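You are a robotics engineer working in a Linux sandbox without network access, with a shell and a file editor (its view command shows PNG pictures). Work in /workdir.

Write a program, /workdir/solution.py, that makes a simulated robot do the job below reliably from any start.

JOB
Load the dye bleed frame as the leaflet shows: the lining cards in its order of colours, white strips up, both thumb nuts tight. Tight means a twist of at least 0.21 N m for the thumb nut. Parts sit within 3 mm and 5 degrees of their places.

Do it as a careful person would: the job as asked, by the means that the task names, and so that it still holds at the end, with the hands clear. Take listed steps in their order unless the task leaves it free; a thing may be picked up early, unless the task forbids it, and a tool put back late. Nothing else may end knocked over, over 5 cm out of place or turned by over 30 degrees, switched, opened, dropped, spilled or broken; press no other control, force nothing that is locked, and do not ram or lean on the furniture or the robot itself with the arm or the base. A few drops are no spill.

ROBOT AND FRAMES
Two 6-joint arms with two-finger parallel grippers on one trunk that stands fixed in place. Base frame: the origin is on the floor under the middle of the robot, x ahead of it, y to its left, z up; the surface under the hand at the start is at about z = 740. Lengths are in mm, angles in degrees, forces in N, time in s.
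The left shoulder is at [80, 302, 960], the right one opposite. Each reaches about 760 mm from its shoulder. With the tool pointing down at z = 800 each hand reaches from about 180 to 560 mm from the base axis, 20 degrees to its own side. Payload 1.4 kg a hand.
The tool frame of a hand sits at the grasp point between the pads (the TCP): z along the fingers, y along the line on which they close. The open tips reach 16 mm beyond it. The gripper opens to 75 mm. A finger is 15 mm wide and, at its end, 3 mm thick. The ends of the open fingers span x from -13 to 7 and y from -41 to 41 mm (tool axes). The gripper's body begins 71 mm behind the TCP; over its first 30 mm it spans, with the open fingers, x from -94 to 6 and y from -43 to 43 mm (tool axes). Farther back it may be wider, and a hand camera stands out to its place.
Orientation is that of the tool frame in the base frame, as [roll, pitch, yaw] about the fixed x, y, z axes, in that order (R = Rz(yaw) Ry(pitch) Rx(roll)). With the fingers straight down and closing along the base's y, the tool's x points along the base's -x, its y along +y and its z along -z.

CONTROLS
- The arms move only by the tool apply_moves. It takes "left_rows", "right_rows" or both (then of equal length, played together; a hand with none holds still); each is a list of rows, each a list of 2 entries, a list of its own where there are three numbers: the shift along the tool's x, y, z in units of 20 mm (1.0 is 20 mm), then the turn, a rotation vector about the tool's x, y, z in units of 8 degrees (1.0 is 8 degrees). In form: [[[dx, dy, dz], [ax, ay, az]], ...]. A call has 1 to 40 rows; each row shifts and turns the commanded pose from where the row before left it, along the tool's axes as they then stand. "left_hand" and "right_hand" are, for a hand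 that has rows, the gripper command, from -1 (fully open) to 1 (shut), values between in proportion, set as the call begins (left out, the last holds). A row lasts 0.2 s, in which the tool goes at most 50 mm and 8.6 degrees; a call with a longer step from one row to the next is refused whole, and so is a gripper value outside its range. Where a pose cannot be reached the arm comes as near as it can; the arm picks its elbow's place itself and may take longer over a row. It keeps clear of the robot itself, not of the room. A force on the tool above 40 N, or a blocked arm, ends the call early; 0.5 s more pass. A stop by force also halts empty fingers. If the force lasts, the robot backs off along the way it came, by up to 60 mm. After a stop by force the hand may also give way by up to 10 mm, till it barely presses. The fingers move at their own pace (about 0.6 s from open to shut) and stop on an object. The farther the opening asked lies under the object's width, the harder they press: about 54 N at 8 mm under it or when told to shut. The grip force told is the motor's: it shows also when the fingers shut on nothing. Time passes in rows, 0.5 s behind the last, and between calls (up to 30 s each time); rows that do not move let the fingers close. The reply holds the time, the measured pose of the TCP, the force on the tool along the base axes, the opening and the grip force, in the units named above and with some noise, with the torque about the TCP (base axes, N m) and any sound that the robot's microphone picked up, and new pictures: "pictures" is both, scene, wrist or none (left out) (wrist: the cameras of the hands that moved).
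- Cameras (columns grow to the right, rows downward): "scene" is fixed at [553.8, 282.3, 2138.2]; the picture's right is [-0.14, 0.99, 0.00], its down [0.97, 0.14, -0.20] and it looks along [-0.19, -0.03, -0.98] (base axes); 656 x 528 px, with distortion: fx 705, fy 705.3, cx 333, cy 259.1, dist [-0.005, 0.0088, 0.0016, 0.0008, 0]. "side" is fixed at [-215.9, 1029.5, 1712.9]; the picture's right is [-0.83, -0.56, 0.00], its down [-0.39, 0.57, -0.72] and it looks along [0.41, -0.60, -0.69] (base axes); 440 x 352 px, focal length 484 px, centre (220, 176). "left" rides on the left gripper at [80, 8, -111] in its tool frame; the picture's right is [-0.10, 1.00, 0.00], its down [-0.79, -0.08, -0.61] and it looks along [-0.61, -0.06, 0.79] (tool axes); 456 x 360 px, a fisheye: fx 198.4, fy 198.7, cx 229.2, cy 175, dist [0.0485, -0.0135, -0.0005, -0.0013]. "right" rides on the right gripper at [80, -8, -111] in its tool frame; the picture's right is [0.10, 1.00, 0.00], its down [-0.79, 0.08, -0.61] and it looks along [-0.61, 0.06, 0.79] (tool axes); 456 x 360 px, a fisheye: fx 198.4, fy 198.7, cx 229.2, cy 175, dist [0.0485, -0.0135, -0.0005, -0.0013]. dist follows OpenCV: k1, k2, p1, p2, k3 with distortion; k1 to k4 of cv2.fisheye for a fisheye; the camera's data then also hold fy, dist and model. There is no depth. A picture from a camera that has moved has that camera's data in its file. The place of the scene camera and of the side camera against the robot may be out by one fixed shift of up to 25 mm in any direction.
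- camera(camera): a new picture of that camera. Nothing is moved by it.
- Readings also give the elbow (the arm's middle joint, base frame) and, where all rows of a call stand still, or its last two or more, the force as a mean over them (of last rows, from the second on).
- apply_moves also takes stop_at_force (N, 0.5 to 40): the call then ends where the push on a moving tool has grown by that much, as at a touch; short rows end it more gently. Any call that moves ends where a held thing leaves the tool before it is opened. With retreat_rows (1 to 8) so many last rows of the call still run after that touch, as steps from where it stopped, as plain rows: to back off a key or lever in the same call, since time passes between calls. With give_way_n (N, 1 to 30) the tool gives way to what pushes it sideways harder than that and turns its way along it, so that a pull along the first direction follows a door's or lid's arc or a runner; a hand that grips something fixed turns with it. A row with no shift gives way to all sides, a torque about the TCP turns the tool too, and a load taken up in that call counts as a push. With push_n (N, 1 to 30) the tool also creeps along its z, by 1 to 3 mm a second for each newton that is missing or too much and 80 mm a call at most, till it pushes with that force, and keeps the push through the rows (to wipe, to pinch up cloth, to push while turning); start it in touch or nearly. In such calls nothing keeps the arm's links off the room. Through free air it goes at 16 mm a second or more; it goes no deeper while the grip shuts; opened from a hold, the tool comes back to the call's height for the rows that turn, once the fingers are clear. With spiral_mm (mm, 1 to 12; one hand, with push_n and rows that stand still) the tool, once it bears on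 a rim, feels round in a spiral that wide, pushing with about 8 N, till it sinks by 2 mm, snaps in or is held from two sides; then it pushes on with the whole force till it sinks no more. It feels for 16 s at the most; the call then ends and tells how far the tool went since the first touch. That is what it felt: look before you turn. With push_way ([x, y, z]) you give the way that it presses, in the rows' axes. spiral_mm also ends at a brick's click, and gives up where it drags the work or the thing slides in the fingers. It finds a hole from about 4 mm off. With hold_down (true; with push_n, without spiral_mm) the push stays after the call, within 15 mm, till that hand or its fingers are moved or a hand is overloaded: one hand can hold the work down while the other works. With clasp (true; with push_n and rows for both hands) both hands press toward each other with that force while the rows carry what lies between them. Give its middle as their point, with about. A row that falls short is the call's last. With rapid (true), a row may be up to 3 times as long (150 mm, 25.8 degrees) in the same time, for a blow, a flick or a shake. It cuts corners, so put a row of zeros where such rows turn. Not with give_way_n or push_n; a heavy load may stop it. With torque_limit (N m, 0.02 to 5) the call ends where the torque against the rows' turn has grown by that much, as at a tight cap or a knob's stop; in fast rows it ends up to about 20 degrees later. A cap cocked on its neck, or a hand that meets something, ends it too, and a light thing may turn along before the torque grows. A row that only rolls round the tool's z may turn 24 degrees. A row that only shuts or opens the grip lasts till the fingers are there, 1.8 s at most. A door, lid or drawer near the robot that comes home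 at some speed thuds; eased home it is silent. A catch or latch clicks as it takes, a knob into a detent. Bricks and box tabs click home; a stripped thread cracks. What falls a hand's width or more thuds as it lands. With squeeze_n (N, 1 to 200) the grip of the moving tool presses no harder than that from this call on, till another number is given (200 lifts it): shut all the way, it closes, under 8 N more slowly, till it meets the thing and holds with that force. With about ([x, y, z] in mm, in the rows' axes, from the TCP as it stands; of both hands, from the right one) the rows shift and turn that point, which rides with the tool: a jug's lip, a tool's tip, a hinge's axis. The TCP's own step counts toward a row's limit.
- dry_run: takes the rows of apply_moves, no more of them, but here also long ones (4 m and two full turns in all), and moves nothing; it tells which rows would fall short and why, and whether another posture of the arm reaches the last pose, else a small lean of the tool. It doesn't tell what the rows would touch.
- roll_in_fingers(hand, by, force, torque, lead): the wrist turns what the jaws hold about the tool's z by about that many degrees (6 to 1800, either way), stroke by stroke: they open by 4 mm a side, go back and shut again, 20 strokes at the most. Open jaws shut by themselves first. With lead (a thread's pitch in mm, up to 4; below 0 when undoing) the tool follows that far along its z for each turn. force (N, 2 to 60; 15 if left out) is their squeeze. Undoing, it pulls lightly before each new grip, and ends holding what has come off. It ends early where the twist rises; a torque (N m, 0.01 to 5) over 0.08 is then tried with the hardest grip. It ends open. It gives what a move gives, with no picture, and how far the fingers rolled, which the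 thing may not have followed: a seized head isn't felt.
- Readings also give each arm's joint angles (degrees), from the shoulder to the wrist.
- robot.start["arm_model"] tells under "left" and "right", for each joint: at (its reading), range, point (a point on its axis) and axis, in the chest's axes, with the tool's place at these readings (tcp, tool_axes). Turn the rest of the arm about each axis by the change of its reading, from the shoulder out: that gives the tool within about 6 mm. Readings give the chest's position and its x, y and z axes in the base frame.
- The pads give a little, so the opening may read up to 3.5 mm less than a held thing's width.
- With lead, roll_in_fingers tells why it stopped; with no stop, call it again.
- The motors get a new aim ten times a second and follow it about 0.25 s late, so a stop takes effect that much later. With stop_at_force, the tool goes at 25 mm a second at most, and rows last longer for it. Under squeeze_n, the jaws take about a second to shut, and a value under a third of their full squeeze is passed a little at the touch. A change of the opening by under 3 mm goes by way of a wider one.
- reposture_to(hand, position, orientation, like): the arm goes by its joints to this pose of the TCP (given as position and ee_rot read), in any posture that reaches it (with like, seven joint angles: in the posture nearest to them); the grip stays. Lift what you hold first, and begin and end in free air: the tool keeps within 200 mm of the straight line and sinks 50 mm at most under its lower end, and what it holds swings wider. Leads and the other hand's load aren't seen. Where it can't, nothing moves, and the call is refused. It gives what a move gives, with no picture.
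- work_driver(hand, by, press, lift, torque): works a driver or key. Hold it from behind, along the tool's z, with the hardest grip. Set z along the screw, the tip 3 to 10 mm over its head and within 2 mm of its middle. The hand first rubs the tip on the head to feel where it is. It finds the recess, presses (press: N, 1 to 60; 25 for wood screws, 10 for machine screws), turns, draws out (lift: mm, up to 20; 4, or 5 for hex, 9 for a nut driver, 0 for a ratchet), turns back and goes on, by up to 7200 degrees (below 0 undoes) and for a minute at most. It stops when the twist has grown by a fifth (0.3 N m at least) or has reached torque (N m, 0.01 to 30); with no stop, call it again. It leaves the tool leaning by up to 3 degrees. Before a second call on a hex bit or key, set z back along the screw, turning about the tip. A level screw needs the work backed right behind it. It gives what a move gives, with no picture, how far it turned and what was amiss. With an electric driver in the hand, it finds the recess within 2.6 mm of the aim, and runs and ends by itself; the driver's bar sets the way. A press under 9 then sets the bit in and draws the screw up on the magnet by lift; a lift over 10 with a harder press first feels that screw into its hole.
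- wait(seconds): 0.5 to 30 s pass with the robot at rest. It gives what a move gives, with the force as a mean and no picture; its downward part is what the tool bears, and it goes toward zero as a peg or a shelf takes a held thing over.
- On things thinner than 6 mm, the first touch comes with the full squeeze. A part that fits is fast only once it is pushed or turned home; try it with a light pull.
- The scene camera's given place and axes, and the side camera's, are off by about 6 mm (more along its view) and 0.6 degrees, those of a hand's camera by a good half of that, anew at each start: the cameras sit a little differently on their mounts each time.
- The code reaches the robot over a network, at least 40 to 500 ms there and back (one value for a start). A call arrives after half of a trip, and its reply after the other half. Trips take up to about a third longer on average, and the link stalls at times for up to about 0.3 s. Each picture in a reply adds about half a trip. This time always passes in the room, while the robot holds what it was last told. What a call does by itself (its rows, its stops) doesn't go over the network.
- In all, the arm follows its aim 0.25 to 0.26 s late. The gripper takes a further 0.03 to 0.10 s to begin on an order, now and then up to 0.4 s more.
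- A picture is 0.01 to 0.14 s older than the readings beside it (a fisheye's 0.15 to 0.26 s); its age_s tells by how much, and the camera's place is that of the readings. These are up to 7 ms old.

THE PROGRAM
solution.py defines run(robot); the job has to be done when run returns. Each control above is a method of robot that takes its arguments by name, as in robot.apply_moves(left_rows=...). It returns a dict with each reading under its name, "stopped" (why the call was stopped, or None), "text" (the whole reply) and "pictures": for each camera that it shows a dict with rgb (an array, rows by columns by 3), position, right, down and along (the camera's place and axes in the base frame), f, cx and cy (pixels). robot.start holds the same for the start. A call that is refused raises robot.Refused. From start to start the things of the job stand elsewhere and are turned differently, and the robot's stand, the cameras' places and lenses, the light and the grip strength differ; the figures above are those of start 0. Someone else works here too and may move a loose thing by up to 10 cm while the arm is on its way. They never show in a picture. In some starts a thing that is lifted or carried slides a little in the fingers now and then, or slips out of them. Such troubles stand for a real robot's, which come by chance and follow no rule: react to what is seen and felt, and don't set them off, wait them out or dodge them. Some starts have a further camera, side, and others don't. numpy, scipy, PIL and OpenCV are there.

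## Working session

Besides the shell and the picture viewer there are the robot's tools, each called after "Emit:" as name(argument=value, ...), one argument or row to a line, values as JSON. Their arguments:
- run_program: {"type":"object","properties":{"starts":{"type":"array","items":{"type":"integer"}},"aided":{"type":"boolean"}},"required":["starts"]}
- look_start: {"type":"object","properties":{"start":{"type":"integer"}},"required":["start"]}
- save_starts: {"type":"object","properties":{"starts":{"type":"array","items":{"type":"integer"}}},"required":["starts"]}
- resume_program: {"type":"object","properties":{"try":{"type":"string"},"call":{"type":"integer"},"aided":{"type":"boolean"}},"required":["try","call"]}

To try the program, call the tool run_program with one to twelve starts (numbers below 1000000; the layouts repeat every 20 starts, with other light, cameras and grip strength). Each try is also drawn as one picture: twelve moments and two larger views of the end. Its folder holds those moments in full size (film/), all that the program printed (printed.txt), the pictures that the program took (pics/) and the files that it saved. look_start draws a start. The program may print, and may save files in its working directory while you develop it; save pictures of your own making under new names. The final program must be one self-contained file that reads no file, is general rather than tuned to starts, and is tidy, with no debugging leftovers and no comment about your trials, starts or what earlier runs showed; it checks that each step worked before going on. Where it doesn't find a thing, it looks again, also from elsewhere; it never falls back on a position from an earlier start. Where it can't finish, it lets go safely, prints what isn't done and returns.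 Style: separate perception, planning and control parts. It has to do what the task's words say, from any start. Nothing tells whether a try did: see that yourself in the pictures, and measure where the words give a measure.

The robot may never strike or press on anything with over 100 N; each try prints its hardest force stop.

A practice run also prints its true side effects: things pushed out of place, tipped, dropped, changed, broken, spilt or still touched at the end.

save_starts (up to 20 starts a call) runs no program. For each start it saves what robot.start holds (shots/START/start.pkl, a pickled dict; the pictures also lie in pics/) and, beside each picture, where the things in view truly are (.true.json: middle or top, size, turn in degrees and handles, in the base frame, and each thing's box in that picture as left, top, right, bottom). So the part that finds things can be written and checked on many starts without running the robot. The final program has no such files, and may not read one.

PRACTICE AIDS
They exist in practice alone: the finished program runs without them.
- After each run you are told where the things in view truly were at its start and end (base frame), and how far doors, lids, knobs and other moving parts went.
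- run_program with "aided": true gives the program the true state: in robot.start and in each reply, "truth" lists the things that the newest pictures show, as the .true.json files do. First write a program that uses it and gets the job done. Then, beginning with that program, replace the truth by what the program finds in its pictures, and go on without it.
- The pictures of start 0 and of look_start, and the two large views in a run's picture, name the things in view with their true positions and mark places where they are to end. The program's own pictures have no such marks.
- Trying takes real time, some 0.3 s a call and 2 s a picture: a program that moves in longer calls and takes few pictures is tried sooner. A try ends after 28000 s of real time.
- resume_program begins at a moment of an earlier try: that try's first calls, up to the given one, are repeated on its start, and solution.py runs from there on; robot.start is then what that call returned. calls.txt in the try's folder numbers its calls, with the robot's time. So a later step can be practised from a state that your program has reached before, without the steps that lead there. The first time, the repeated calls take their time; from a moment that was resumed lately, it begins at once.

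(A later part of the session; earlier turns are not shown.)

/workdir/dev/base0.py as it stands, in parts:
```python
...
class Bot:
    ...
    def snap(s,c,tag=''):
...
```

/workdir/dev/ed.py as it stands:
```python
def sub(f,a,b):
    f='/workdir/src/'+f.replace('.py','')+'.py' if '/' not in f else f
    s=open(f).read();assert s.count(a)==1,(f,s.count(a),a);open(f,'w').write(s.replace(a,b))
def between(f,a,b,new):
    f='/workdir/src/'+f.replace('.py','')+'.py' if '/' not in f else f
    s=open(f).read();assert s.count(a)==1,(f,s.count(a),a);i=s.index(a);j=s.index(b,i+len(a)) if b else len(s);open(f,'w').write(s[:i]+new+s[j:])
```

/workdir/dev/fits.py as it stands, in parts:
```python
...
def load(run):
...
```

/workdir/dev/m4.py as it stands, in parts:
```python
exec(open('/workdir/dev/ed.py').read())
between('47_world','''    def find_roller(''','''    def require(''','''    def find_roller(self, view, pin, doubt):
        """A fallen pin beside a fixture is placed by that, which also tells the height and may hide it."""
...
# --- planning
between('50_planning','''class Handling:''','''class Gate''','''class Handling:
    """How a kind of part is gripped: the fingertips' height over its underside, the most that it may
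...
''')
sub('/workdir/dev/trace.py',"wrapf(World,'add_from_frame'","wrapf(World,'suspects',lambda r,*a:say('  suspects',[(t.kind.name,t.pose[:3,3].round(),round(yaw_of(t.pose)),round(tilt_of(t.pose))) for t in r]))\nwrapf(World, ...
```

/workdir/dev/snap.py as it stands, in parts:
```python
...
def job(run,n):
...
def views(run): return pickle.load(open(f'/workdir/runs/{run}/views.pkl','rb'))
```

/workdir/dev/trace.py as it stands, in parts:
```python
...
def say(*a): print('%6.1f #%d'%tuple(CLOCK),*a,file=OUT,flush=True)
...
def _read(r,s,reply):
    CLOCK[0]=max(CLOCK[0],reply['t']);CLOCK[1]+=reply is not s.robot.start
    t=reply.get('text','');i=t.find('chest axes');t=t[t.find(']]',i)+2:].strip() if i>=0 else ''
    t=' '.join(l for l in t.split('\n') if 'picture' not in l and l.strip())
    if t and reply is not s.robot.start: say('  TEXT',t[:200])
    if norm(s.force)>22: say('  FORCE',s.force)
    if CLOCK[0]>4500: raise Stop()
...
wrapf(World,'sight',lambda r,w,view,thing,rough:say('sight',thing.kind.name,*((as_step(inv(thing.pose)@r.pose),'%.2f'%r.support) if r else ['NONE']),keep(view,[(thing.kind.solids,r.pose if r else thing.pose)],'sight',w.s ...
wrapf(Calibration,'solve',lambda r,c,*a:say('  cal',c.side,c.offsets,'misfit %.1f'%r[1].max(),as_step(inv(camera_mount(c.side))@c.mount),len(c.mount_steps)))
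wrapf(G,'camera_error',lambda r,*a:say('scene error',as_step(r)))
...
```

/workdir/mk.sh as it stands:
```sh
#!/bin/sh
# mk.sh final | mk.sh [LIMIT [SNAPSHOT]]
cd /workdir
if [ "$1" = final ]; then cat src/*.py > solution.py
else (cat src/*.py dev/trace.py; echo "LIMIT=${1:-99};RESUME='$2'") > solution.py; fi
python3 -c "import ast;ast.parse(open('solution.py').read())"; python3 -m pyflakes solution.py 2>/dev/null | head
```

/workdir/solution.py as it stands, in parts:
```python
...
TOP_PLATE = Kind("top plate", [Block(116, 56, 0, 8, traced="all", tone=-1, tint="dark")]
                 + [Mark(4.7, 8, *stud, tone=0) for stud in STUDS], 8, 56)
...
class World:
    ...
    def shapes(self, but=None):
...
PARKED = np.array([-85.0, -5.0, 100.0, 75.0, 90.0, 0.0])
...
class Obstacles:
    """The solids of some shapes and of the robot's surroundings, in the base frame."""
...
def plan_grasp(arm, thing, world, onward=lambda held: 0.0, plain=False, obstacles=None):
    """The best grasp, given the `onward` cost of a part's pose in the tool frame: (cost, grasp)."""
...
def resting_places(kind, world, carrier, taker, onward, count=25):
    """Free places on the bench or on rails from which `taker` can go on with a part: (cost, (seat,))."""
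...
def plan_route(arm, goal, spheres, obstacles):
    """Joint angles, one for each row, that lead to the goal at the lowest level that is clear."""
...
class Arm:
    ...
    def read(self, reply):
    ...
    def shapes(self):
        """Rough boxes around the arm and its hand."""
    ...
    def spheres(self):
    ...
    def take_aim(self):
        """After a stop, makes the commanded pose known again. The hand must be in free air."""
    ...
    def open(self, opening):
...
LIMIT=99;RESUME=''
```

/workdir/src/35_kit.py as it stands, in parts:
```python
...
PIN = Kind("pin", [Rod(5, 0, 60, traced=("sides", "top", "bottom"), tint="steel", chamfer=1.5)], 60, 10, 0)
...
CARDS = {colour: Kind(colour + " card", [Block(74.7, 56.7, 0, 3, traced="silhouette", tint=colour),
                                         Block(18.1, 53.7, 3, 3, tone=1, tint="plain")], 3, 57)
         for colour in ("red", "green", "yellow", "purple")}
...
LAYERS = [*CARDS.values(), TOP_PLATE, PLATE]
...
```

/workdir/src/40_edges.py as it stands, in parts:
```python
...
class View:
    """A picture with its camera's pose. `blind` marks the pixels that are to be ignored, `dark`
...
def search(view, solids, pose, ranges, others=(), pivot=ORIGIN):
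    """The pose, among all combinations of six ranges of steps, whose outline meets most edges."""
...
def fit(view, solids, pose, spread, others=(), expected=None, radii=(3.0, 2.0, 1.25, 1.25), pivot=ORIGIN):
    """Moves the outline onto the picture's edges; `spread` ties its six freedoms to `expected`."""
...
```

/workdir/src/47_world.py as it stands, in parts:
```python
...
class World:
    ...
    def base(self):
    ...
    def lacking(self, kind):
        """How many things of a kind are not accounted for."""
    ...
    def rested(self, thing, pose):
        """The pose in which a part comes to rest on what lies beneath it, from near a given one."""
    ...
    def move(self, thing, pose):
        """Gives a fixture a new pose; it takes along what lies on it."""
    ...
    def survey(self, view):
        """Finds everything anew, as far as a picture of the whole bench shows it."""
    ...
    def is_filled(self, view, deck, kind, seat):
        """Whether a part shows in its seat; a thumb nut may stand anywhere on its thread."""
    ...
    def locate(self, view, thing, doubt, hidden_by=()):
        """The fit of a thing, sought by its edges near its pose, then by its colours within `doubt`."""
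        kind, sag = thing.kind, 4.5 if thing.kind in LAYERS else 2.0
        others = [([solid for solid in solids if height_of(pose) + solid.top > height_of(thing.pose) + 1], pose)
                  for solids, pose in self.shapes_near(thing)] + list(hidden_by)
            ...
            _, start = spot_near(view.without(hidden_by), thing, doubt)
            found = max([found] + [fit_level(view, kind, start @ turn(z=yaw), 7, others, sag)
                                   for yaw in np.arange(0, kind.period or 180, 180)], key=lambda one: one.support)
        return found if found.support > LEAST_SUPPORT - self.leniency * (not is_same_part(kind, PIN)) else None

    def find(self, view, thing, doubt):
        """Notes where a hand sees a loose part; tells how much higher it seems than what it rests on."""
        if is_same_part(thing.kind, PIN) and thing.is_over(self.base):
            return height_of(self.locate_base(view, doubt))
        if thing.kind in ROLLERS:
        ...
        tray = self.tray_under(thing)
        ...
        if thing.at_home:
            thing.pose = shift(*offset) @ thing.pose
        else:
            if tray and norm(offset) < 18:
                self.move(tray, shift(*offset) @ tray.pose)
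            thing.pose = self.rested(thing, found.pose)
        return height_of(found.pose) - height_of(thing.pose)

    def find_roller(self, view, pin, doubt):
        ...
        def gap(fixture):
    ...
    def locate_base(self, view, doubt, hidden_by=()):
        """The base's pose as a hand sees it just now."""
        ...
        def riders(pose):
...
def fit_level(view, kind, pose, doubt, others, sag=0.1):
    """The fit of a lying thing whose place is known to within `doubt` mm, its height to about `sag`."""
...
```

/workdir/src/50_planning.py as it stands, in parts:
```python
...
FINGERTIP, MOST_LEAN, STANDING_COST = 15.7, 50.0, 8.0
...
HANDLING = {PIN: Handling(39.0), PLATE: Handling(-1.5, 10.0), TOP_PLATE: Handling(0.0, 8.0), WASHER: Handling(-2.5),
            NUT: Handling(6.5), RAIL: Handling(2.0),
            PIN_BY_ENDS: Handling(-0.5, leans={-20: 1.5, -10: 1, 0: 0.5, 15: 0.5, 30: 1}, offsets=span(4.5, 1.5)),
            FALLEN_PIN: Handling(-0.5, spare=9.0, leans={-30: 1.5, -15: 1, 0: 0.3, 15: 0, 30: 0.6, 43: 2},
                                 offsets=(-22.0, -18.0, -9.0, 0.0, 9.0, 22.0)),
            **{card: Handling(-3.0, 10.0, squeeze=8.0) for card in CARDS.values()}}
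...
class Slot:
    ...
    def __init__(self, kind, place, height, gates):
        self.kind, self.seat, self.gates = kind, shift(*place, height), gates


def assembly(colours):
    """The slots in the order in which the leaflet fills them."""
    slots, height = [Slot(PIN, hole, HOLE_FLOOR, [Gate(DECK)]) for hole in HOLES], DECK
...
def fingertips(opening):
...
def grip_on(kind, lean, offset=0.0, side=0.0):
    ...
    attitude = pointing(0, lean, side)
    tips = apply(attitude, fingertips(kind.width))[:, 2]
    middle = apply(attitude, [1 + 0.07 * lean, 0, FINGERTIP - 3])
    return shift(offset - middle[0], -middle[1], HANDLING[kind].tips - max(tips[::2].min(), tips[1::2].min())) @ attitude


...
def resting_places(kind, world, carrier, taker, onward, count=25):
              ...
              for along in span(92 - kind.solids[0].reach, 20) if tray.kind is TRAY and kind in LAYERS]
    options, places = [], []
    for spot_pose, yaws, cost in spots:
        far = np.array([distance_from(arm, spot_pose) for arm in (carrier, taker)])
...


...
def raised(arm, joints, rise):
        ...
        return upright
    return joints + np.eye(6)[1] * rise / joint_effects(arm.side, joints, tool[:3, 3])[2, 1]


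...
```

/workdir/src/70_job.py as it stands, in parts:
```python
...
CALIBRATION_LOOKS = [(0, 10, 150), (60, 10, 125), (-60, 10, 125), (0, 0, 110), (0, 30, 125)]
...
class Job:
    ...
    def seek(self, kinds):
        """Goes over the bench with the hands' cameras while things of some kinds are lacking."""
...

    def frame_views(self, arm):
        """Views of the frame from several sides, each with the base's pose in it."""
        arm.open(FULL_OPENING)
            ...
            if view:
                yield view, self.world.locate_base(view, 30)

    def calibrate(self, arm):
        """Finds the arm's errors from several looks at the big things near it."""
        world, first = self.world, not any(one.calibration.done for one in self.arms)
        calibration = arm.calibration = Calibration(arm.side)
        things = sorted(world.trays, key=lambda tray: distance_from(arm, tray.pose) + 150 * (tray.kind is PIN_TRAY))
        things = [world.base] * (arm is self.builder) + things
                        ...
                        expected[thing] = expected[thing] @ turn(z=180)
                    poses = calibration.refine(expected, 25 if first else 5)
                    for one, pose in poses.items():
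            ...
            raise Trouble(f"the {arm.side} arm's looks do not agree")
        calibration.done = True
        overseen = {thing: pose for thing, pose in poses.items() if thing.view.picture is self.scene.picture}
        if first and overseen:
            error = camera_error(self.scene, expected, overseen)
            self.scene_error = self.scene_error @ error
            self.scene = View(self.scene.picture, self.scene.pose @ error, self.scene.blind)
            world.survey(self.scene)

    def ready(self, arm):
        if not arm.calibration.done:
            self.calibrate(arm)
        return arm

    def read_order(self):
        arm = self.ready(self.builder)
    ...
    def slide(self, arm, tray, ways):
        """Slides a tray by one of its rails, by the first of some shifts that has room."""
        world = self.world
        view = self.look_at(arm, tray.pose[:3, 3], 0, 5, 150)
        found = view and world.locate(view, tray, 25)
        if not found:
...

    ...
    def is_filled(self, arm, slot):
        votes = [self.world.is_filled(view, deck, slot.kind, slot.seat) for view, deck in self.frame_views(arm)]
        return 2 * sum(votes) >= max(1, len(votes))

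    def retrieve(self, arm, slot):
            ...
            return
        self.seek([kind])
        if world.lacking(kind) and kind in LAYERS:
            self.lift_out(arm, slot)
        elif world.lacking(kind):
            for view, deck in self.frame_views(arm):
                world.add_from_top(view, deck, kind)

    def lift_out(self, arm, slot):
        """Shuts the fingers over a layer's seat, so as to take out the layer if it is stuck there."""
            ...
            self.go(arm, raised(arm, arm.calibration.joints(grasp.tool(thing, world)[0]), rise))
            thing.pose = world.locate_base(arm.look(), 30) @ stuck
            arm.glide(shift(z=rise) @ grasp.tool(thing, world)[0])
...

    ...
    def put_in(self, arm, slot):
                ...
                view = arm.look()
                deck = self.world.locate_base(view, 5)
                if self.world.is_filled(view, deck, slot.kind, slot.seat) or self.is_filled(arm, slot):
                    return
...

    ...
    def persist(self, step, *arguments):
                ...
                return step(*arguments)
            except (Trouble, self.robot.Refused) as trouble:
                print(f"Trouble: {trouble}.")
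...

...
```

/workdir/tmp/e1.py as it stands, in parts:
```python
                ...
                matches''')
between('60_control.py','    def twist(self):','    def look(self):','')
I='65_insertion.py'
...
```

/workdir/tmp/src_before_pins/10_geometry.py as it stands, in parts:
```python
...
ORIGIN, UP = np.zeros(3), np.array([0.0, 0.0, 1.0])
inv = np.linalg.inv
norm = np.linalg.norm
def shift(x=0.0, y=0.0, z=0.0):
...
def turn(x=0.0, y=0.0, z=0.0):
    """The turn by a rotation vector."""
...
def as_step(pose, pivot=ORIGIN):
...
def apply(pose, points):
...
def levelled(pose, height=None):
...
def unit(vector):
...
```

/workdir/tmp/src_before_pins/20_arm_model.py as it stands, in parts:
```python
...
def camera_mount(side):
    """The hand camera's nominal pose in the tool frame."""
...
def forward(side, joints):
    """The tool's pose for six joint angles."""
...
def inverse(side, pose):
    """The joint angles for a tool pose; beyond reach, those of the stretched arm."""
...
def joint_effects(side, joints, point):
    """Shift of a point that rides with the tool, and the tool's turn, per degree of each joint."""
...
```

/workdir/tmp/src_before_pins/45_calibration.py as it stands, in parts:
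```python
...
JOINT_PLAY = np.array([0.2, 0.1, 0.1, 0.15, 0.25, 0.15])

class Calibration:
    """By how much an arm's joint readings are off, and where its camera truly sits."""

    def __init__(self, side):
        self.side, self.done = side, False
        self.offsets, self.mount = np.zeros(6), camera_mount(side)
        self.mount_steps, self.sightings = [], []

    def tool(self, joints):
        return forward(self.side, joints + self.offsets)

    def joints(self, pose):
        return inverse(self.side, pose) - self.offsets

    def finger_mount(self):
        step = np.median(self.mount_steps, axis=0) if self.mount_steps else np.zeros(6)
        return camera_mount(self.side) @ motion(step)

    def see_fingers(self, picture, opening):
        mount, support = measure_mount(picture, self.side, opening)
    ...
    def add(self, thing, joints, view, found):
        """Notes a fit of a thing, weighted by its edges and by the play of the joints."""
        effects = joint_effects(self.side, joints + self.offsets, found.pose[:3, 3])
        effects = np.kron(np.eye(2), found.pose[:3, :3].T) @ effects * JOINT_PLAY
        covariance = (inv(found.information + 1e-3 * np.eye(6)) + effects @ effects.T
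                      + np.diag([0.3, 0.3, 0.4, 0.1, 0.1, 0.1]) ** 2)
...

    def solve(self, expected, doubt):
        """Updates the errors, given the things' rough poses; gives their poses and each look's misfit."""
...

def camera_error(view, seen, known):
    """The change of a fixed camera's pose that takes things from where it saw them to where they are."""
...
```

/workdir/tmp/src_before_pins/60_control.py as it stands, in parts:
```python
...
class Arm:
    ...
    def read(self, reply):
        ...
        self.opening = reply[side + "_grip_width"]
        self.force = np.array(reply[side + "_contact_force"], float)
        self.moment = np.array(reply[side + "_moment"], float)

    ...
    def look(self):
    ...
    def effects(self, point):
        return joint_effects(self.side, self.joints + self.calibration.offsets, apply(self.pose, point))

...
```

View /workdir/tmp/a.png

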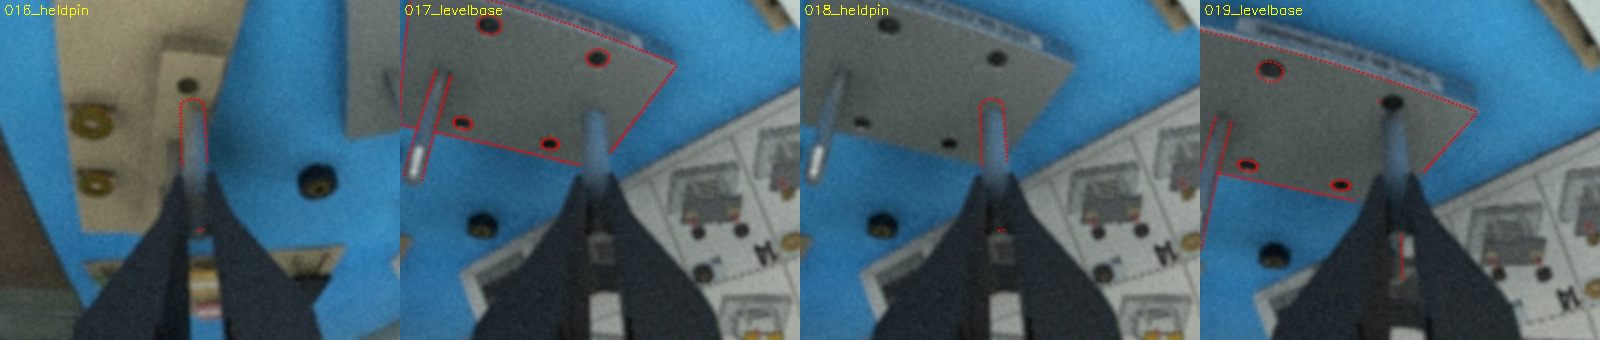

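```bash
cd /workdir && python3 - <<'E'
import sys; sys.path.insert(0,'dev')
from ed import *
between('45_calibration','class Calibration:','    def finger_mount(self):','''class Calibration:
    """By how much an arm's joint readings are off, and where its camera truly sits. The arm that
    `leads` tells where things are; the other one's `origin` is shifted so as to agree with it."""

    def __init__(self, side, leads=True):
        self.side, self.leads, self.done = side, leads, False
        self.offsets, self.mount, self.origin = np.zeros(6), camera_mount(side), np.eye(4)
        self.mount_steps, self.sightings = [], []

    def tool(self, joints):
        return self.origin @ forward(self.side, joints + self.offsets)

    def joints(self, pose):
        return inverse(self.side, inv(self.origin) @ pose) - self.offsets

    def effects(self, joints, point):
        return joint_effects(self.side, joints + self.offsets, point - self.origin[:3, 3])

''')
sub('45_calibration','''        effects = joint_effects(self.side, joints + self.offsets, found.pose[:3, 3])
        effects = np.kron(np.eye(2), found.pose[:3, :3].T) @ effects * JOINT_PLAY
''','''        effects = np.kron(np.eye(2), found.pose[:3, :3].T) @ self.effects(joints, found.pose[:3, 3]) * JOINT_PLAY
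''')
between('45_calibration','    def solve(self, expected, doubt):','def camera_error','''    def solve(self, expected):
        """Updates the errors, given the things' rough poses; gives their poses and each look's misfit."""
        slack, doubt = (0.01, 25) if self.leads else (30, 5)
        spread = np.r_[[1.5] * 6, 0.25, 0.25, 0.3, [0.15] * 3, slack, slack, [doubt, doubt, doubt / 5] * len(expected)]
        by_fingers = self.finger_mount()

        def unpack(x):
            poses = {thing: pose @ shift(*step[:2]) @ turn(z=step[2])
                     for (thing, pose), step in zip(expected.items(), x[14:].reshape(-1, 3))}
            return x[:6], turn(*x[9:12]) @ by_fingers @ shift(*x[6:9]), shift(*x[12:14]), poses

        def misfits(x):
            offsets, mount, origin, poses = unpack(x)
            return np.concatenate([x / spread] + [
                weight @ as_step(inv(origin @ forward(self.side, joints + offsets) @ mount @ seen) @ poses[thing])
                for thing, joints, seen, weight in self.sightings])

        result = least_squares(misfits, 0 * spread, loss="soft_l1", f_scale=2.0, x_scale=spread, max_nfev=60)
        self.offsets, self.mount, self.origin, poses = unpack(result.x)
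        return poses, norm(result.fun[len(spread):].reshape(-1, 6), axis=1)

    def refine(self, expected):
        """Solves for the errors without the looks that disagree; gives the poses of the things seen."""
        while True:
            poses, misfits = self.solve({thing: expected[thing] for thing, *_ in self.sightings})
            if misfits.max() < 8 or len(misfits) < 3:
                return poses
            del self.sightings[misfits.argmax()]


''')
sub('50_planning','joint_effects(arm.side, joints, tool[:3, 3])[2, 1]','arm.calibration.effects(joints, tool[:3, 3])[2, 1]')
sub('60_control','joint_effects(self.side, self.joints + self.calibration.offsets, apply(self.pose, point))','self.calibration.effects(self.joints, apply(self.pose, point))')
sub('70_job','''        world, first = self.world, not any(one.calibration.done for one in self.arms)
        calibration = arm.calibration = Calibration(arm.side)
''','''        world = self.world
        calibration = arm.calibration = Calibration(arm.side, not any(one.calibration.done for one in self.arms))
''')
sub('70_job','calibration.refine(expected, 25 if first else 5)','calibration.refine(expected)')
sub('70_job','if first and overseen:','if calibration.leads and overseen:')
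# tray follows
sub('47_world','''        else:
            if tray and norm(offset) < 18:
                self.move(tray, shift(*offset) @ tray.pose)
            thing.pose = self.rested(thing, found.pose)
''','''        else:
            seen = tray and norm(offset) > 12 and self.locate(view, tray, 35)
            if seen or (tray and norm(offset) < 18):
                self.move(tray, levelled(seen.pose, 0.0) if seen else shift(*offset) @ tray.pose)
            thing.pose = self.rested(thing, found.pose)
''')
sub('47_world','''            found = max([found] + [fit_level(view, kind, start @ turn(z=yaw), 7, others, sag)
                                   for yaw in np.arange(0, kind.period or 180, 180)], key=lambda one: one.support)
''','''            found = max(found, fit_level(view, kind, start, 7, others, sag), key=lambda one: one.support)
            if kind.period == 360:
                turned = fit_level(view, kind, start @ turn(z=180), 7, others, sag)
                found = turned if turned.support > found.support + 0.1 else found
''')
# a layer that hangs in the frame
sub('70_job','''    def frame_views(self, arm):
        """Views of the frame from several sides, each with the base's pose in it."""''','''    def frame_views(self, arm, hidden_by=()):
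        """Views of the frame from several sides, each with the base's pose in it."""''')
sub('70_job','yield view, self.world.locate_base(view, 30)','yield view, self.world.locate_base(view, 30, hidden_by)')
sub('70_job','''        votes = [self.world.is_filled(view, deck, slot.kind, slot.seat) for view, deck in self.frame_views(arm)]
''','''        votes = [self.world.is_filled(view, deck, slot.kind, slot.seat)
                 for view, deck in self.frame_views(arm, [slot.shape(self.world.base.pose)])]
''')
sub('70_job','deck = self.world.locate_base(view, 5)\n','deck = self.world.locate_base(view, 5, [slot.shape(insertion.deck)])\n')
sub('70_job','thing.pose = world.locate_base(arm.look(), 30) @ stuck','thing.pose = world.locate_base(arm.look(), 30, [thing.shape]) @ stuck')
sub('50_planning','''        self.kind, self.seat, self.gates = kind, shift(*place, height), gates
''','''        self.kind, self.seat, self.gates = kind, shift(*place, height), gates

    def shape(self, deck):
        return self.kind.solids, deck @ self.seat
''')
sub('70_job','''        self.seek([kind])
        if world.lacking(kind) and kind in LAYERS:
            self.lift_out(arm, slot)
        elif world.lacking(kind):
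''','''        if kind in LAYERS and slot is self.begun:
            self.lift_out(arm, slot)
        if not arm.load:
            self.seek([kind])
        if world.lacking(kind) and kind not in LAYERS:
''')
sub('/workdir/dev/trace.py',"say('  cal',c.side,c.offsets,","say('  cal',c.side,c.offsets,c.origin[:2,3],")
E
python3 dev/lint.py; sed -n '/^def visible_outline/,/^def /p' src/*.py | head -30; sed -n '/def hidden/,/def /p' src/*.py | head -24
```

```text
undefined set()
unused set()
unknown attrs set()
unread attrs {'force'}
long [479, 621, 1065, 1150, 1250, 1330, 1375, 1414, 1533, 1633, 2119] lines 2459
def visible_outline(view, solids, pose, others=()):
    """The outline of the solids without what they, other (solids, pose) pairs or the hand hide."""
    outline = np.vstack([solid.outline(apply(inv(pose), view.pose[:3, 3])) for solid in solids])
    outline = outline[view.shows(view.project(apply(pose, outline[:, :3])))]
    points = apply(pose, outline[:, :3])
    return outline[~(view.hidden(points, [(solids, pose)], -0.3) | view.hidden(points, others, 1.2))]


def in_picture(view, outline, pose):
    def hidden(self, points, shapes, margin=0.0):
        """Which points lie behind some (solids, pose) pairs that are grown by a margin."""
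        hidden = np.zeros(points[..., 0].size, bool)
        for solids, pose in shapes:
            eye, local = apply(inv(pose), self.pose[:3, 3]), apply(inv(pose), points.reshape(-1, 3))
            for solid in solids:
                hidden |= hides(solid, eye, local, margin)
        return hidden.reshape(points.shape[:-1])

    def covered(self, shapes):
```

```bash
cd /workdir && cat > dev/hung.py <<'E'

# ---- harness: resume after a hung top plate, or before the second arm's calibration
if '5019' in os.getcwd():
    RESUME='/workdir/runs/029_start5019/snap13.pkl';LIMIT=15
    _restore=restore
    def restore(j,path):
        _restore(j,path);j.scene=None;j.world.loose=[t for t in j.world.loose if t.kind is not TOP_PLATE]
        for a in j.arms: a.take_aim()
        f=j.fill
        def fill(s):
            if s.kind is TOP_PLATE and not j.begun: j.begun=s
            return f(s)
        j.fill=fill
else:
    RESUME='/workdir/runs/029_start5001/snap05.pkl';LIMIT=14
E
./mk.sh 99; cat dev/hung.py >> solution.py; python3 -c "import ast;ast.parse(open('solution.py').read())"; python3 -c "
import pickle
print(pickle.load(open('runs/029_start5001/snap05.pkl','rb'))['call'])"; sed -n '213,216p' runs/029_start5001/calls.txt | cut -c1-150; sed -n '640,643p' runs/029_start5019/calls.txt | cut -c1-150
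```

```text
214
213 340.2 s apply_moves
214 341.1 s apply_moves
215 343.0 s apply_moves
216 347.9 s apply_moves
640 1170.5 s apply_moves
641 1171.6 s apply_moves
642 1173.3 s apply_moves
643 1175.5 s apply_moves
```

Emit:
resume_program(
  try="029_start5019",
  call=641,
  aided=true,
)

```text
start 5019: the program ran to its end; ended at 2285 s after 636 calls; force stops 0; side effects: none; picture: runs/030_start5019/film.png
truly, at the start (base frame, mm): frame base middle [565.0, 279.0, 783.0], turned 153.0 degrees; red lining card middle [529.0, -165.0, 753.0], turned -86.0 degrees; acrylic plate middle [408.0, 429.0, 755.0], turned -91.0 degrees; green lining card middle [422.0, -62.0, 753.0], turned -86.0 degrees; acrylic plate middle [409.0, 539.0, 755.0], turned -91.0 degrees; yellow lining card middle [522.0, -55.0, 753.0], turned -86.0 degrees; acrylic plate middle [508.0, 428.0, 755.0], turned -91.0 degrees; acrylic plate middle [608.0, 427.0, 755.0], turned -91.0 degrees; purple lining card middle [429.0, -172.0, 753.0], turned -86.0 degrees; guide pin middle [404.0, 302.0, 774.0], turned -90.0 degrees; guide pin middle [405.0, 258.0, 774.0], turned -90.0 degrees; guide pin middle [405.0, 214.0, 774.0], turned -90.0 degrees; acrylic plate middle [509.0, 538.0, 755.0], turned -91.0 degrees; guide pin middle [405.0, 170.0, 774.0], turned -90.0 degrees; brass washer middle [358.0, 265.0, 753.0], turned -90.0 degrees; brass washer middle [358.0, 205.0, 753.0], turned -90.0 degrees
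truly, at the end (base frame, mm): frame base middle [565.0, 279.0, 783.0], turned 153.0 degrees; acrylic plate middle [564.0, 278.0, 761.0], turned 153.0 degrees; green lining card middle [565.0, 279.0, 774.0], turned -27.0 degrees; acrylic plate middle [565.0, 278.0, 770.0], turned 153.0 degrees; yellow lining card middle [565.0, 279.0, 783.0], turned -27.0 degrees; acrylic plate middle [565.0, 280.0, 779.0], turned 152.0 degrees; acrylic plate middle [566.0, 279.0, 797.0], turned 153.0 degrees; purple lining card middle [564.0, 280.0, 792.0], turned -27.0 degrees; guide pin middle [525.0, 260.0, 774.0], turned 96.0 degrees; guide pin middle [557.0, 323.0, 774.0], turned -57.0 degrees; guide pin middle [573.0, 235.0, 774.0], turned 29.0 degrees; acrylic plate middle [564.0, 280.0, 788.0], turned 153.0 degrees; guide pin middle [605.0, 298.0, 774.0], turned -88.0 degrees; brass washer middle [527.0, 299.0, 809.0], turned -86.0 degrees; brass washer middle [603.0, 259.0, 809.0], turned -94.0 degrees; pressure plate middle [564.0, 279.0, 803.0], turned -27.0 degrees
The frame is loaded and both thumb nuts are tight.
```

Emit:
resume_program(
  try="029_start5001",
  call=214,
  aided=true,
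)

```text
start 5001: the program ran to its end; ended at 373 s after 12 calls; force stops 0; side effects: none; picture: runs/031_start5001/film.png
truly, at the start (base frame, mm): frame base middle [560.0, 324.0, 783.0], turned 112.0 degrees; red lining card middle [505.0, -123.0, 753.0], turned -98.0 degrees; acrylic plate middle [398.0, 499.0, 755.0], turned -95.0 degrees; green lining card middle [421.0, 0.0, 753.0], turned -98.0 degrees; acrylic plate middle [407.0, 609.0, 755.0], turned -95.0 degrees; yellow lining card middle [520.0, -14.0, 753.0], turned -98.0 degrees; acrylic plate middle [498.0, 491.0, 755.0], turned -95.0 degrees; acrylic plate middle [597.0, 483.0, 755.0], turned -95.0 degrees; purple lining card middle [406.0, -109.0, 753.0], turned -98.0 degrees; guide pin middle [446.0, 327.0, 774.0], turned -102.0 degrees; guide pin middle [437.0, 284.0, 774.0], turned -102.0 degrees; guide pin middle [427.0, 241.0, 774.0], turned -102.0 degrees; acrylic plate middle [507.0, 601.0, 755.0], turned -95.0 degrees; guide pin middle [418.0, 198.0, 774.0], turned -102.0 degrees; brass washer middle [393.0, 302.0, 753.0], turned -102.0 degrees; brass washer middle [380.0, 243.0, 753.0], turned -102.0 degrees
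truly, at the end (base frame, mm): frame base middle [560.0, 324.0, 783.0], turned 112.0 degrees; red lining card middle [505.0, -123.0, 753.0], turned -98.0 degrees; acrylic plate middle [559.0, 324.0, 761.0], turned 112.0 degrees; green lining card middle [421.0, 0.0, 753.0], turned -98.0 degrees; acrylic plate middle [407.0, 609.0, 755.0], turned -95.0 degrees; yellow lining card middle [520.0, -14.0, 753.0], turned -98.0 degrees; acrylic plate middle [498.0, 491.0, 755.0], turned -95.0 degrees; acrylic plate middle [597.0, 483.0, 755.0], turned -95.0 degrees; purple lining card middle [406.0, -109.0, 753.0], turned -98.0 degrees; guide pin middle [602.0, 312.0, 774.0], turned -143.0 degrees; guide pin middle [537.0, 286.0, 774.0], turned -173.0 degrees; guide pin middle [517.0, 336.0, 774.0], turned -128.0 degrees; acrylic plate middle [507.0, 601.0, 755.0], turned -95.0 degrees; guide pin middle [582.0, 362.0, 774.0], turned -99.0 degrees; brass washer middle [392.0, 302.0, 753.0], turned -102.0 degrees; brass washer middle [380.0, 243.0, 753.0], turned -102.0 degrees
```

```bash
cd /workdir; tail -22 runs/031_start5001/out.txt | cut -c1-200; grep "LIFT\|FILL\|TROUBLE\|shut\|let go\|CAUGHT\|level base" runs/030_start5019/out.txt | head -22 | cut -c1-130
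```

```text
    ~~~~~~~~~~~~^^^^^^^^^^^^^^
  File "solution.py", line 2434, in persist
    return step(*arguments)
  File "solution.py", line 2558, in <lambda>
    full=assembly;n=len(w.built);fill=j.fill;j.fill=lambda s,c=[0]:None if [x.seat.tolist() for x in full(list(CARDS))].index(s.seat.tolist())<n else fill(s)
                                                                                                                                                      ~~~~^^^
  File "solution.py", line 2477, in g
    r=f(*a,**k)
  File "solution.py", line 2355, in fill
    self.fetch(slot)
    ~~~~~~~~~~^^^^^^
  File "solution.py", line 2273, in fetch
    nearer = self.ready(self.nearer_arm(thing))
  File "solution.py", line 2146, in ready
    self.calibrate(arm)
    ~~~~~~~~~~~~~~^^^^^
  File "solution.py", line 2137, in calibrate
    overseen = {thing: pose for thing, pose in poses.items() if thing.view.picture is self.scene.picture}
                                                                ^^^^^^^^^^^^^^^^^^
AttributeError: 'NoneType' object has no attribute 'picture'

 372.5 #226 END built 5 cpu 4
1180.1 #548 === FILL 13 top plate
1189.7 #551     level base [ 0.08 -0.77  3.93 -0.38  0.03 -0.6 ] sup 0.80 ev 69 z 3.9 v002
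1189.7 #551   NOT FILLED
1194.1 #553     level base [-0.69 -1.43  0.19 -0.07  0.02  0.2 ] sup 0.85 ev 50 z 0.2 v004
1194.1 #553   NOT FILLED
1200.6 #555     level base [-1.13  2.95  0.36  0.1   0.11 -0.14] sup 0.86 ev 64 z 0.4 v006
1200.6 #555   NOT FILLED
1200.6 #555 LIFT OUT
1204.4 #557     level base [ 1.24 -3.11  0.49  0.03  0.19  0.51] sup 0.86 ev 62 z 0.5 v008
1216.5 #564   shut 55.0 tips [70.25 70.4  73.89 74.04] [-2.5  0.5  0.1]
1222.5 #568     level base [ 0.15  0.38  1.35  0.02  0.07 -0.19] sup 0.98 ev 64 z 1.3 v010
1225.0 #570     level base [ 0.08  0.53  0.17  0.29  0.07 -0.06] sup 0.99 ev 68 z 0.2 v012
1238.5 #581     level base [-0.37  0.35  0.28  0.3   0.03 -0.09] sup 0.97 ev 64 z 0.3 v014
1242.2 #584     level base [-0.04  0.17  0.31  0.22  0.05  0.01] sup 0.94 ev 58 z 0.3 v016
1246.5 #587     level base [ 0.11 -0.3   0.4   0.14  0.15  0.09] sup 0.92 ev 63 z 0.4 v018
1251.5 #590     level base [ 0.22  0.36 -0.07  0.12  0.04 -0.15] sup 0.95 ev 65 z -0.1 v020
1251.5 #590   let go at [  0.08   0.34  59.47  -0.98  -0.79 179.87] [-1.2  0.3  0.6]
1256.2 #593     level base [-0.59  0.22  1.09  0.24  0.3   0.02] sup 0.92 ev 71 z 1.1 v022
1256.2 #593 === FILL 14 washer
1273.5 #602   shut 22.8 tips [ 8.68  8.63 11.28 11.23] [ 0.2  0.3 -0.4]
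1281.0 #606     level base [ 1.49 -0.82 -0.37  0.47  0.06 -0.03] sup 0.90 ev 66 z -0.4 v029
1283.8 #608     level base [-0.18  0.   -0.54  0.36  0.14 -0.02] sup 0.93 ev 63 z -0.5 v031
```

```bash
cd /workdir && grep "cal \|sight" runs/031_start5001/out.txt | cut -c1-170; python3 - <<'E'
import sys; sys.path.insert(0,'dev')
from ed import *
between('70_job','        calibration.done = True\n','    def ready(self, arm):','''        calibration.done = True
        if calibration.leads:
            self.correct_scene(expected, poses)

    def correct_scene(self, expected, poses):
        """Makes the scene camera agree with the leading arm about the things that both have seen."""
        overseen = {thing: pose for thing, pose in poses.items() if thing.view.picture is self.scene.picture}
        if overseen:
            error = camera_error(self.scene, expected, overseen)
            self.scene_error = self.scene_error @ error
            self.scene = View(self.scene.picture, self.scene.pose @ error, self.scene.blind)
            self.world.survey(self.scene)

''')
sub('70_job','except (Trouble, self.robot.Refused) as trouble:','except (Trouble, self.robot.Refused, np.linalg.LinAlgError) as trouble:')
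E
python3 - <<'E'
# pin pick-up: does the pin's own fit help or harm?  error of the held pin along the line of sight
exec(open('/workdir/dev/snap.py').read())
import glob,re
rows=[]
for d in sorted(glob.glob('/workdir/runs/02[5-9]_*')):
    run=d.split('/')[-1]
    try: V,F=views(run)
    except Exception: continue
    F={f[0]:f for f in F};L=open(d+'/out.txt').read().split('\n')
    for i,l in enumerate(L):
        if re.search(r'pick \w+ pin \[.* 744\.',l):
            fits=[];j=i+1
            while j<len(L) and 'shut' not in L[j] and 'TROUBLE' not in L[j]:
                m=re.search(r'level pin \[.*sup (\S+) ev (\S+) z \S+ v(\d+)',L[j])
                if m: fits.append((F[int(m.group(3))],float(m.group(1)),float(m.group(2))))
                j+=1
            if j>=len(L) or 'TROUBLE' in L[j] or len(fits)<2: continue
            T=[];held=[]
            for k in range(j,min(len(L),j+22)):
                if 'TROUBLE' in L[k] or 'excess' in L[k] or 'DROP' in L[k]: break
                m=re.search(r'level base .* v(\d+)',L[k])
                if m: base=F[int(m.group(1))]
                m=re.search(r'held pin .*sup (\S+)',L[k])
                if m: held.append(float(m.group(1)))
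                m=re.search(r'at \[.*?\] T-est \[(.*?)\]',L[k])
                if m:
                    cam=V[base[2]][3];e=base[5][:3,:3]@np.array([float(x) for x in m.group(1).split()])
                    u=unit(np.cross(UP,cam[:3,0]));T.append((e@u,e[2]))
            if len(T)<2: continue
            off=0
            for f,s,e in fits:
                cam=V[f[2]][3];u=unit(np.cross(UP,cam[:3,0]));off+=(f[5]-f[4])[:3,3]@u
            rows.append((off,fits[-1][1],fits[-1][2],np.mean([t[0] for t in T[1:]]),np.mean([t[1] for t in T[1:]]),max(held+[0]),run))
R=np.array([r[:6] for r in rows]);print(len(R))
for lo,hi in ((-9,8),(8,15),(15,99)):
    m=(R[:,2]>=lo)&(R[:,2]<hi);r=R[m]
    print('ev',lo,hi,m.sum(),'off mean/sd',r[:,0].mean().round(2),r[:,0].std().round(2),'err mean/sd',r[:,3].mean().round(2),r[:,3].std().round(2),'slope',np.polyfit(r[:,0],r[:,3],1).round(2))
for r in sorted(rows,key=lambda r:-abs(r[3]))[:8]: print(np.round(r[:6],1),r[6])
E
```

```text
 353.6 #218 sight tray [-10.16  -6.    -1.33   2.53   2.32   3.42] 0.66 v001
 353.6 #218   cal right [-1.15  0.49 -0.72 -3.03 -0.22  1.67] [-30.83   2.61] misfit 0.3 [ 2.52  1.62  1.31 -0.1  -0.03 -0.07] 1
 358.1 #220 sight tray [ 1.58 -1.41 -1.41 -0.33 -0.1  -0.19] 0.96 v002
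 358.1 #220   cal right [-0.54  0.35 -0.62 -2.86 -0.01  2.56] [-27.82  -2.09] misfit 1.6 [ 2.35  1.44  1.24 -0.18  0.04 -0.06] 2
 364.5 #222 sight tray [ 0.15  3.22 -0.38  0.29  0.08  0.18] 0.97 v003
 364.5 #222   cal right [ 0.05  0.51 -0.93 -2.8   0.17  3.51] [-25.47  -6.88] misfit 1.4 [ 2.48  1.44  1.22 -0.19  0.02 -0.09] 3
 368.7 #224 sight tray [-1.4   0.07  0.34  0.04  0.04 -0.04] 0.93 v004
 368.7 #224   cal right [ 0.09  0.66 -1.18 -2.7   0.18  3.54] [-25.65  -6.96] misfit 1.6 [ 2.5   1.43  1.27 -0.2   0.02 -0.09] 4
 372.5 #226 sight tray [ 0.63 -1.7  -0.26 -0.45  0.39 -0.35] 0.88 v005
 372.5 #226   cal right [ 0.9   0.41 -0.77 -2.88  0.31  4.7 ] [-22.05 -13.21] misfit 2.2 [ 2.59  1.54  1.25 -0.16 -0.05 -0.11] 5
120
ev -9 8 3 off mean/sd 0.53 2.24 err mean/sd -1.94 3.11 slope [-1.38 -1.2 ]
ev 8 15 42 off mean/sd -0.79 1.2 err mean/sd 0.26 0.92 slope [-0.49 -0.13]
ev 15 99 75 off mean/sd -0.79 1.34 err mean/sd 0.24 1.05 slope [-0.32 -0.01]
[ 3.7  0.6  5.  -6.3  1.   0.4] 029_start5013
[-4.8  0.9 15.   2.7  0.9  1. ] 029_start5008
[ 0.8  0.9 16.  -2.7 -1.8  0.8] 025_start2005
[-2.   0.8 10.   2.7  0.6  1. ] 025_start2011
[ 0.7  0.8 12.  -2.3 -3.1  1. ] 029_start5006
[-2.3  1.  19.   2.2  1.6  1. ] 029_start5009
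[-0.8  0.9 19.   2.   0.4  0.9] 029_start5004
[ 0.5  0.8 15.  -2.  -3.9  1. ] 028_start4018
```

```bash
cd /workdir && python3 - <<'E'
import sys; sys.path.insert(0,'dev')
from ed import *
sub('47_world','''        """Notes where a hand sees a loose part; tells how much higher it seems than what it rests on."""
''','''        """Notes where a hand sees a loose part; tells how much higher it seems than what it rests on.
        A pin's edges are soft, so at home it is placed mostly by its tray."""
''')
sub('47_world','''            thing.pose = shift(*offset) @ thing.pose
        else:
            seen = tray''','''            trust = np.clip(found.evidence / 40, 0, 0.45) if thing.kind is PIN else 1
            thing.pose = shift(*trust * offset) @ thing.pose
        else:
            seen = tray''')
E
awk 'length>120{print FILENAME":"FNR": "$0}' src/*.py; grep -n "\.force" src/*.py dev/trace.py | cut -c1-80
```

```text
src/40_edges.py:94:     return np.vstack([np.column_stack([picture[name] for name in ("right", "down", "along", "position")]), [0, 0, 0, 1]])
src/42_spotting.py:7:            ("tan", 0.02, -0.16, 0.25), ("tan", 0.04, -0.20, -0.1), ("tan", 0.05, -0.22, -0.4), ("tan", 0.28, -0.17, -0.4),
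src/47_world.py:250:             return sits and (card is kind if kind in CARDS.values() else not card) and found.support > (0.5 if card else 0.6)
src/47_world.py:337:             fits.append(fit(view, kind.solids, pose, [20, 20, 10, 4, 4, 10], riders(pose), radii=(5, 4, 3, 2, 1.25, 1.25)))
src/47_world.py:437:         starts, spread, penalty = [pose @ shift(z=z) for z in np.arange(-16, 6, 1.5)], [0.3, 0.5, 1, 1.2, 0.3, spin], 0.25
src/50_planning.py:68:     back, front, thick = [-94, -68.6, -42.7, -29.4, -21.5, -5.3, -4.6], [9, 9, 8.7, 8.5, 8.2, 7.5, 5.8], [25, 20, 12, 6.3, 5.4, 3, 3]
src/50_planning.py:113:         return min([enough] + [((self.planes[index][:, :3] @ points + self.planes[index][:, 3:]).max(axis=0) - radii).min()
src/50_planning.py:152:     return shift(offset - middle[0], -middle[1], HANDLING[kind].tips - max(tips[::2].min(), tips[1::2].min())) @ attitude
src/50_planning.py:271:         if far.max() < 630 and obstacles.gap(body[:1] * 0 + [0, 0, 2, kind.width / 2], spot_pose, spot_pose[2, 3] + 1) > 8:
src/50_planning.py:371:             path += list(np.linspace(start, end, int(np.ceil(max(length / 28, np.abs(end - start).max() / 5.5) - 0.01)) + 1)[1:])
src/70_job.py:92:         looks = [(things[0], look) for look in CALIBRATION_LOOKS] + [(thing, (0, 0, 150)) for thing in list(expected)[1:]]
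src/60_control.py:30:        self.force = np.array(reply[side + "_contact_force"
dev/trace.py:29:    if norm(s.force)>22: say('  FORCE',s.force)
dev/trace.py:75:def _shut(r,a,q): say('  shut %.1f'%a.opening,'tips',apply(a.pos
dev/trace.py:78:wrapf(Insertion,'excess',lambda r,c,g:say('  excess %.1f'%r,c.ar
dev/trace.py:79:wrapf(Arm,'let_go',before=lambda a:say('  let go at',as_step(inv
```

```bash
cd /workdir && sed -n 1,16p src/42_spotting.py; sed -n 92,95p src/40_edges.py; python3 - <<'E'
import sys; sys.path.insert(0,'dev')
from ed import *
sub('40_edges','''    return np.vstack([np.column_stack([picture[name] for name in ("right", "down", "along", "position")]), [0, 0, 0, 1]])
''','''    columns = [picture[name] for name in ("right", "down", "along", "position")]
    return np.vstack([np.column_stack(columns), [0, 0, 0, 1]])
''')
sub('47_world','''            return sits and (card is kind if kind in CARDS.values() else not card) and found.support > (0.5 if card else 0.6)
''','''            is_right = card is kind if kind in CARDS.values() else not card
            return sits and is_right and found.support > (0.5 if card else 0.6)
''')
sub('47_world','''            fits.append(fit(view, kind.solids, pose, [20, 20, 10, 4, 4, 10], riders(pose), radii=(5, 4, 3, 2, 1.25, 1.25)))
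''','''            fits.append(fit(view, kind.solids, pose, [20, 20, 10, 4, 4, 10], riders(pose),
                            radii=(5, 4, 3, 2, 1.25, 1.25)))
''')
sub('47_world','''        starts, spread, penalty = [pose @ shift(z=z) for z in np.arange(-16, 6, 1.5)], [0.3, 0.5, 1, 1.2, 0.3, spin], 0.25
''','''        starts = [pose @ shift(z=z) for z in np.arange(-16, 6, 1.5)]
        spread, penalty = [0.3, 0.5, 1, 1.2, 0.3, spin], 0.25
''')
sub('50_planning','''    back, front, thick = [-94, -68.6, -42.7, -29.4, -21.5, -5.3, -4.6], [9, 9, 8.7, 8.5, 8.2, 7.5, 5.8], [25, 20, 12, 6.3, 5.4, 3, 3]
''','''    back, front = [-94, -68.6, -42.7, -29.4, -21.5, -5.3, -4.6], [9, 9, 8.7, 8.5, 8.2, 7.5, 5.8]
    thick = [25, 20, 12, 6.3, 5.4, 3, 3]
''')
sub('50_planning','''        return min([enough] + [((self.planes[index][:, :3] @ points + self.planes[index][:, 3:]).max(axis=0) - radii).min()
                               for index in np.flatnonzero(near)])
''','''        return min([enough] + [((planes[:, :3] @ points + planes[:, 3:]).max(axis=0) - radii).min()
                               for planes in itertools.compress(self.planes, near)])
''')
sub('50_planning','''    tips = apply(attitude, fingertips(kind.width))[:, 2]
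    middle = apply(attitude, [1 + 0.07 * lean, 0, FINGERTIP - 3])
    return shift(offset - middle[0], -middle[1], HANDLING[kind].tips - max(tips[::2].min(), tips[1::2].min())) @ attitude
''','''    higher_tip = apply(attitude, fingertips(kind.width))[:, 2].reshape(2, 2).min(axis=0).max()
    middle = apply(attitude, [1 + 0.07 * lean, 0, FINGERTIP - 3])
    return shift(offset - middle[0], -middle[1], HANDLING[kind].tips - higher_tip) @ attitude
''')
sub('50_planning','''    options, places = [], []
    for spot_pose, yaws, cost in spots:''','''    options, places, core = [], [], np.array([[0, 0, 2, kind.width / 2]])
    for spot_pose, yaws, cost in spots:''')
sub('50_planning','obstacles.gap(body[:1] * 0 + [0, 0, 2, kind.width / 2], spot_pose, spot_pose[2, 3] + 1)','obstacles.gap(core, spot_pose, spot_pose[2, 3] + 1)')
sub('50_planning','''            path += list(np.linspace(start, end, int(np.ceil(max(length / 28, np.abs(end - start).max() / 5.5) - 0.01)) + 1)[1:])
''','''            rows = int(np.ceil(max(length / 28, np.abs(end - start).max() / 5.5) - 0.01))
            path += list(np.linspace(start, end, rows + 1)[1:])
''')
sub('70_job','''        looks = [(things[0], look) for look in CALIBRATION_LOOKS] + [(thing, (0, 0, 150)) for thing in list(expected)[1:]]
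''','''        looks = [(things[0], look) for look in CALIBRATION_LOOKS]
        looks += [(thing, (0, 0, 150)) for thing in expected if thing is not things[0]]
''')
sub('60_control','''        self.force = np.array(reply[side + "_contact_force"], float)
''','')
sub('/workdir/dev/trace.py',"    CLOCK[0]=max(CLOCK[0],reply['t'])","    s.force=np.array(reply[s.side+'_contact_force'],float);CLOCK[0]=max(CLOCK[0],reply['t'])")
E
```

```text
# ======================================================================================
# Perception: spotting things by their colours, in a picture redrawn as seen from above.
# ======================================================================================

# Each tint as log(red / green), log(blue / green) and log(brightness / the bench's).
PALETTE = [("bench", -0.75, 0.28, 0.0), ("bench", -0.42, 0.20, 0.2), ("bench", -0.85, 0.30, -0.4),
           ("tan", 0.02, -0.16, 0.25), ("tan", 0.04, -0.20, -0.1), ("tan", 0.05, -0.22, -0.4), ("tan", 0.28, -0.17, -0.4),
           ("pale", -0.03, -0.03, 0.45), ("pale", -0.06, 0.01, 0.0),
           ("dark", -0.05, 0.03, -0.8), ("dark", -0.45, 0.22, -0.8),
           ("yellow", 0.15, -0.58, 0.0), ("yellow", 0.12, -0.45, -0.5), ("yellow", 0.02, -0.33, 0.5),
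           ("red", 0.62, 0.02, -0.55), ("green", -0.52, -0.36, -0.55), ("purple", 0.24, 0.48, -0.75)]
TINTS = sorted({entry[0] for entry in PALETTE})
MIXTURES = {"filled": set(TINTS) - {"bench"}, "plain": {"pale", "tan"}, "bright": {"pale", "tan", "yellow"},
            "steel": {"pale", "dark"}}
SHADING = {"pale": 0.6, "dark": -0.6}


def camera_pose(picture):
    return np.vstack([np.column_stack([picture[name] for name in ("right", "down", "along", "position")]), [0, 0, 0, 1]])
```

```bash
cd /workdir && python3 - <<'E'
import sys; sys.path.insert(0,'dev')
from ed import *
sub('42_spotting','''           ("tan", 0.02, -0.16, 0.25), ("tan", 0.04, -0.20, -0.1), ("tan", 0.05, -0.22, -0.4), ("tan", 0.28, -0.17, -0.4),
           ("pale", -0.03, -0.03, 0.45), ("pale", -0.06, 0.01, 0.0),
''','''           ("tan", 0.02, -0.16, 0.25), ("tan", 0.04, -0.20, -0.1), ("tan", 0.05, -0.22, -0.4),
           ("tan", 0.28, -0.17, -0.4), ("pale", -0.03, -0.03, 0.45), ("pale", -0.06, 0.01, 0.0),
''')
E
python3 dev/lint.py; ./mk.sh final; cp solution.py tmp/final_a.py; python3 - <<'E'
exec(open('/workdir/dev/snap.py').read())
j=job('029_start5001',13);w=j.world
t=[t for t in w.loose if t.kind is TOP_PLATE][0]
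print([plan_grasp(a,t,w)[0] for a in j.arms], len(resting_places(TOP_PLATE,w,j.arms[1],j.arms[0],lambda h:0.0)))
print(len(plan_route(j.arms[0],PARKED,j.arms[0].spheres(),Obstacles(w.shapes()))))
E
./mk.sh 99
```

```text
undefined set()
unused set()
unknown attrs set()
unread attrs set()
long [] lines 2472
[inf, np.float64(4.820475282125778)] 25
15
```

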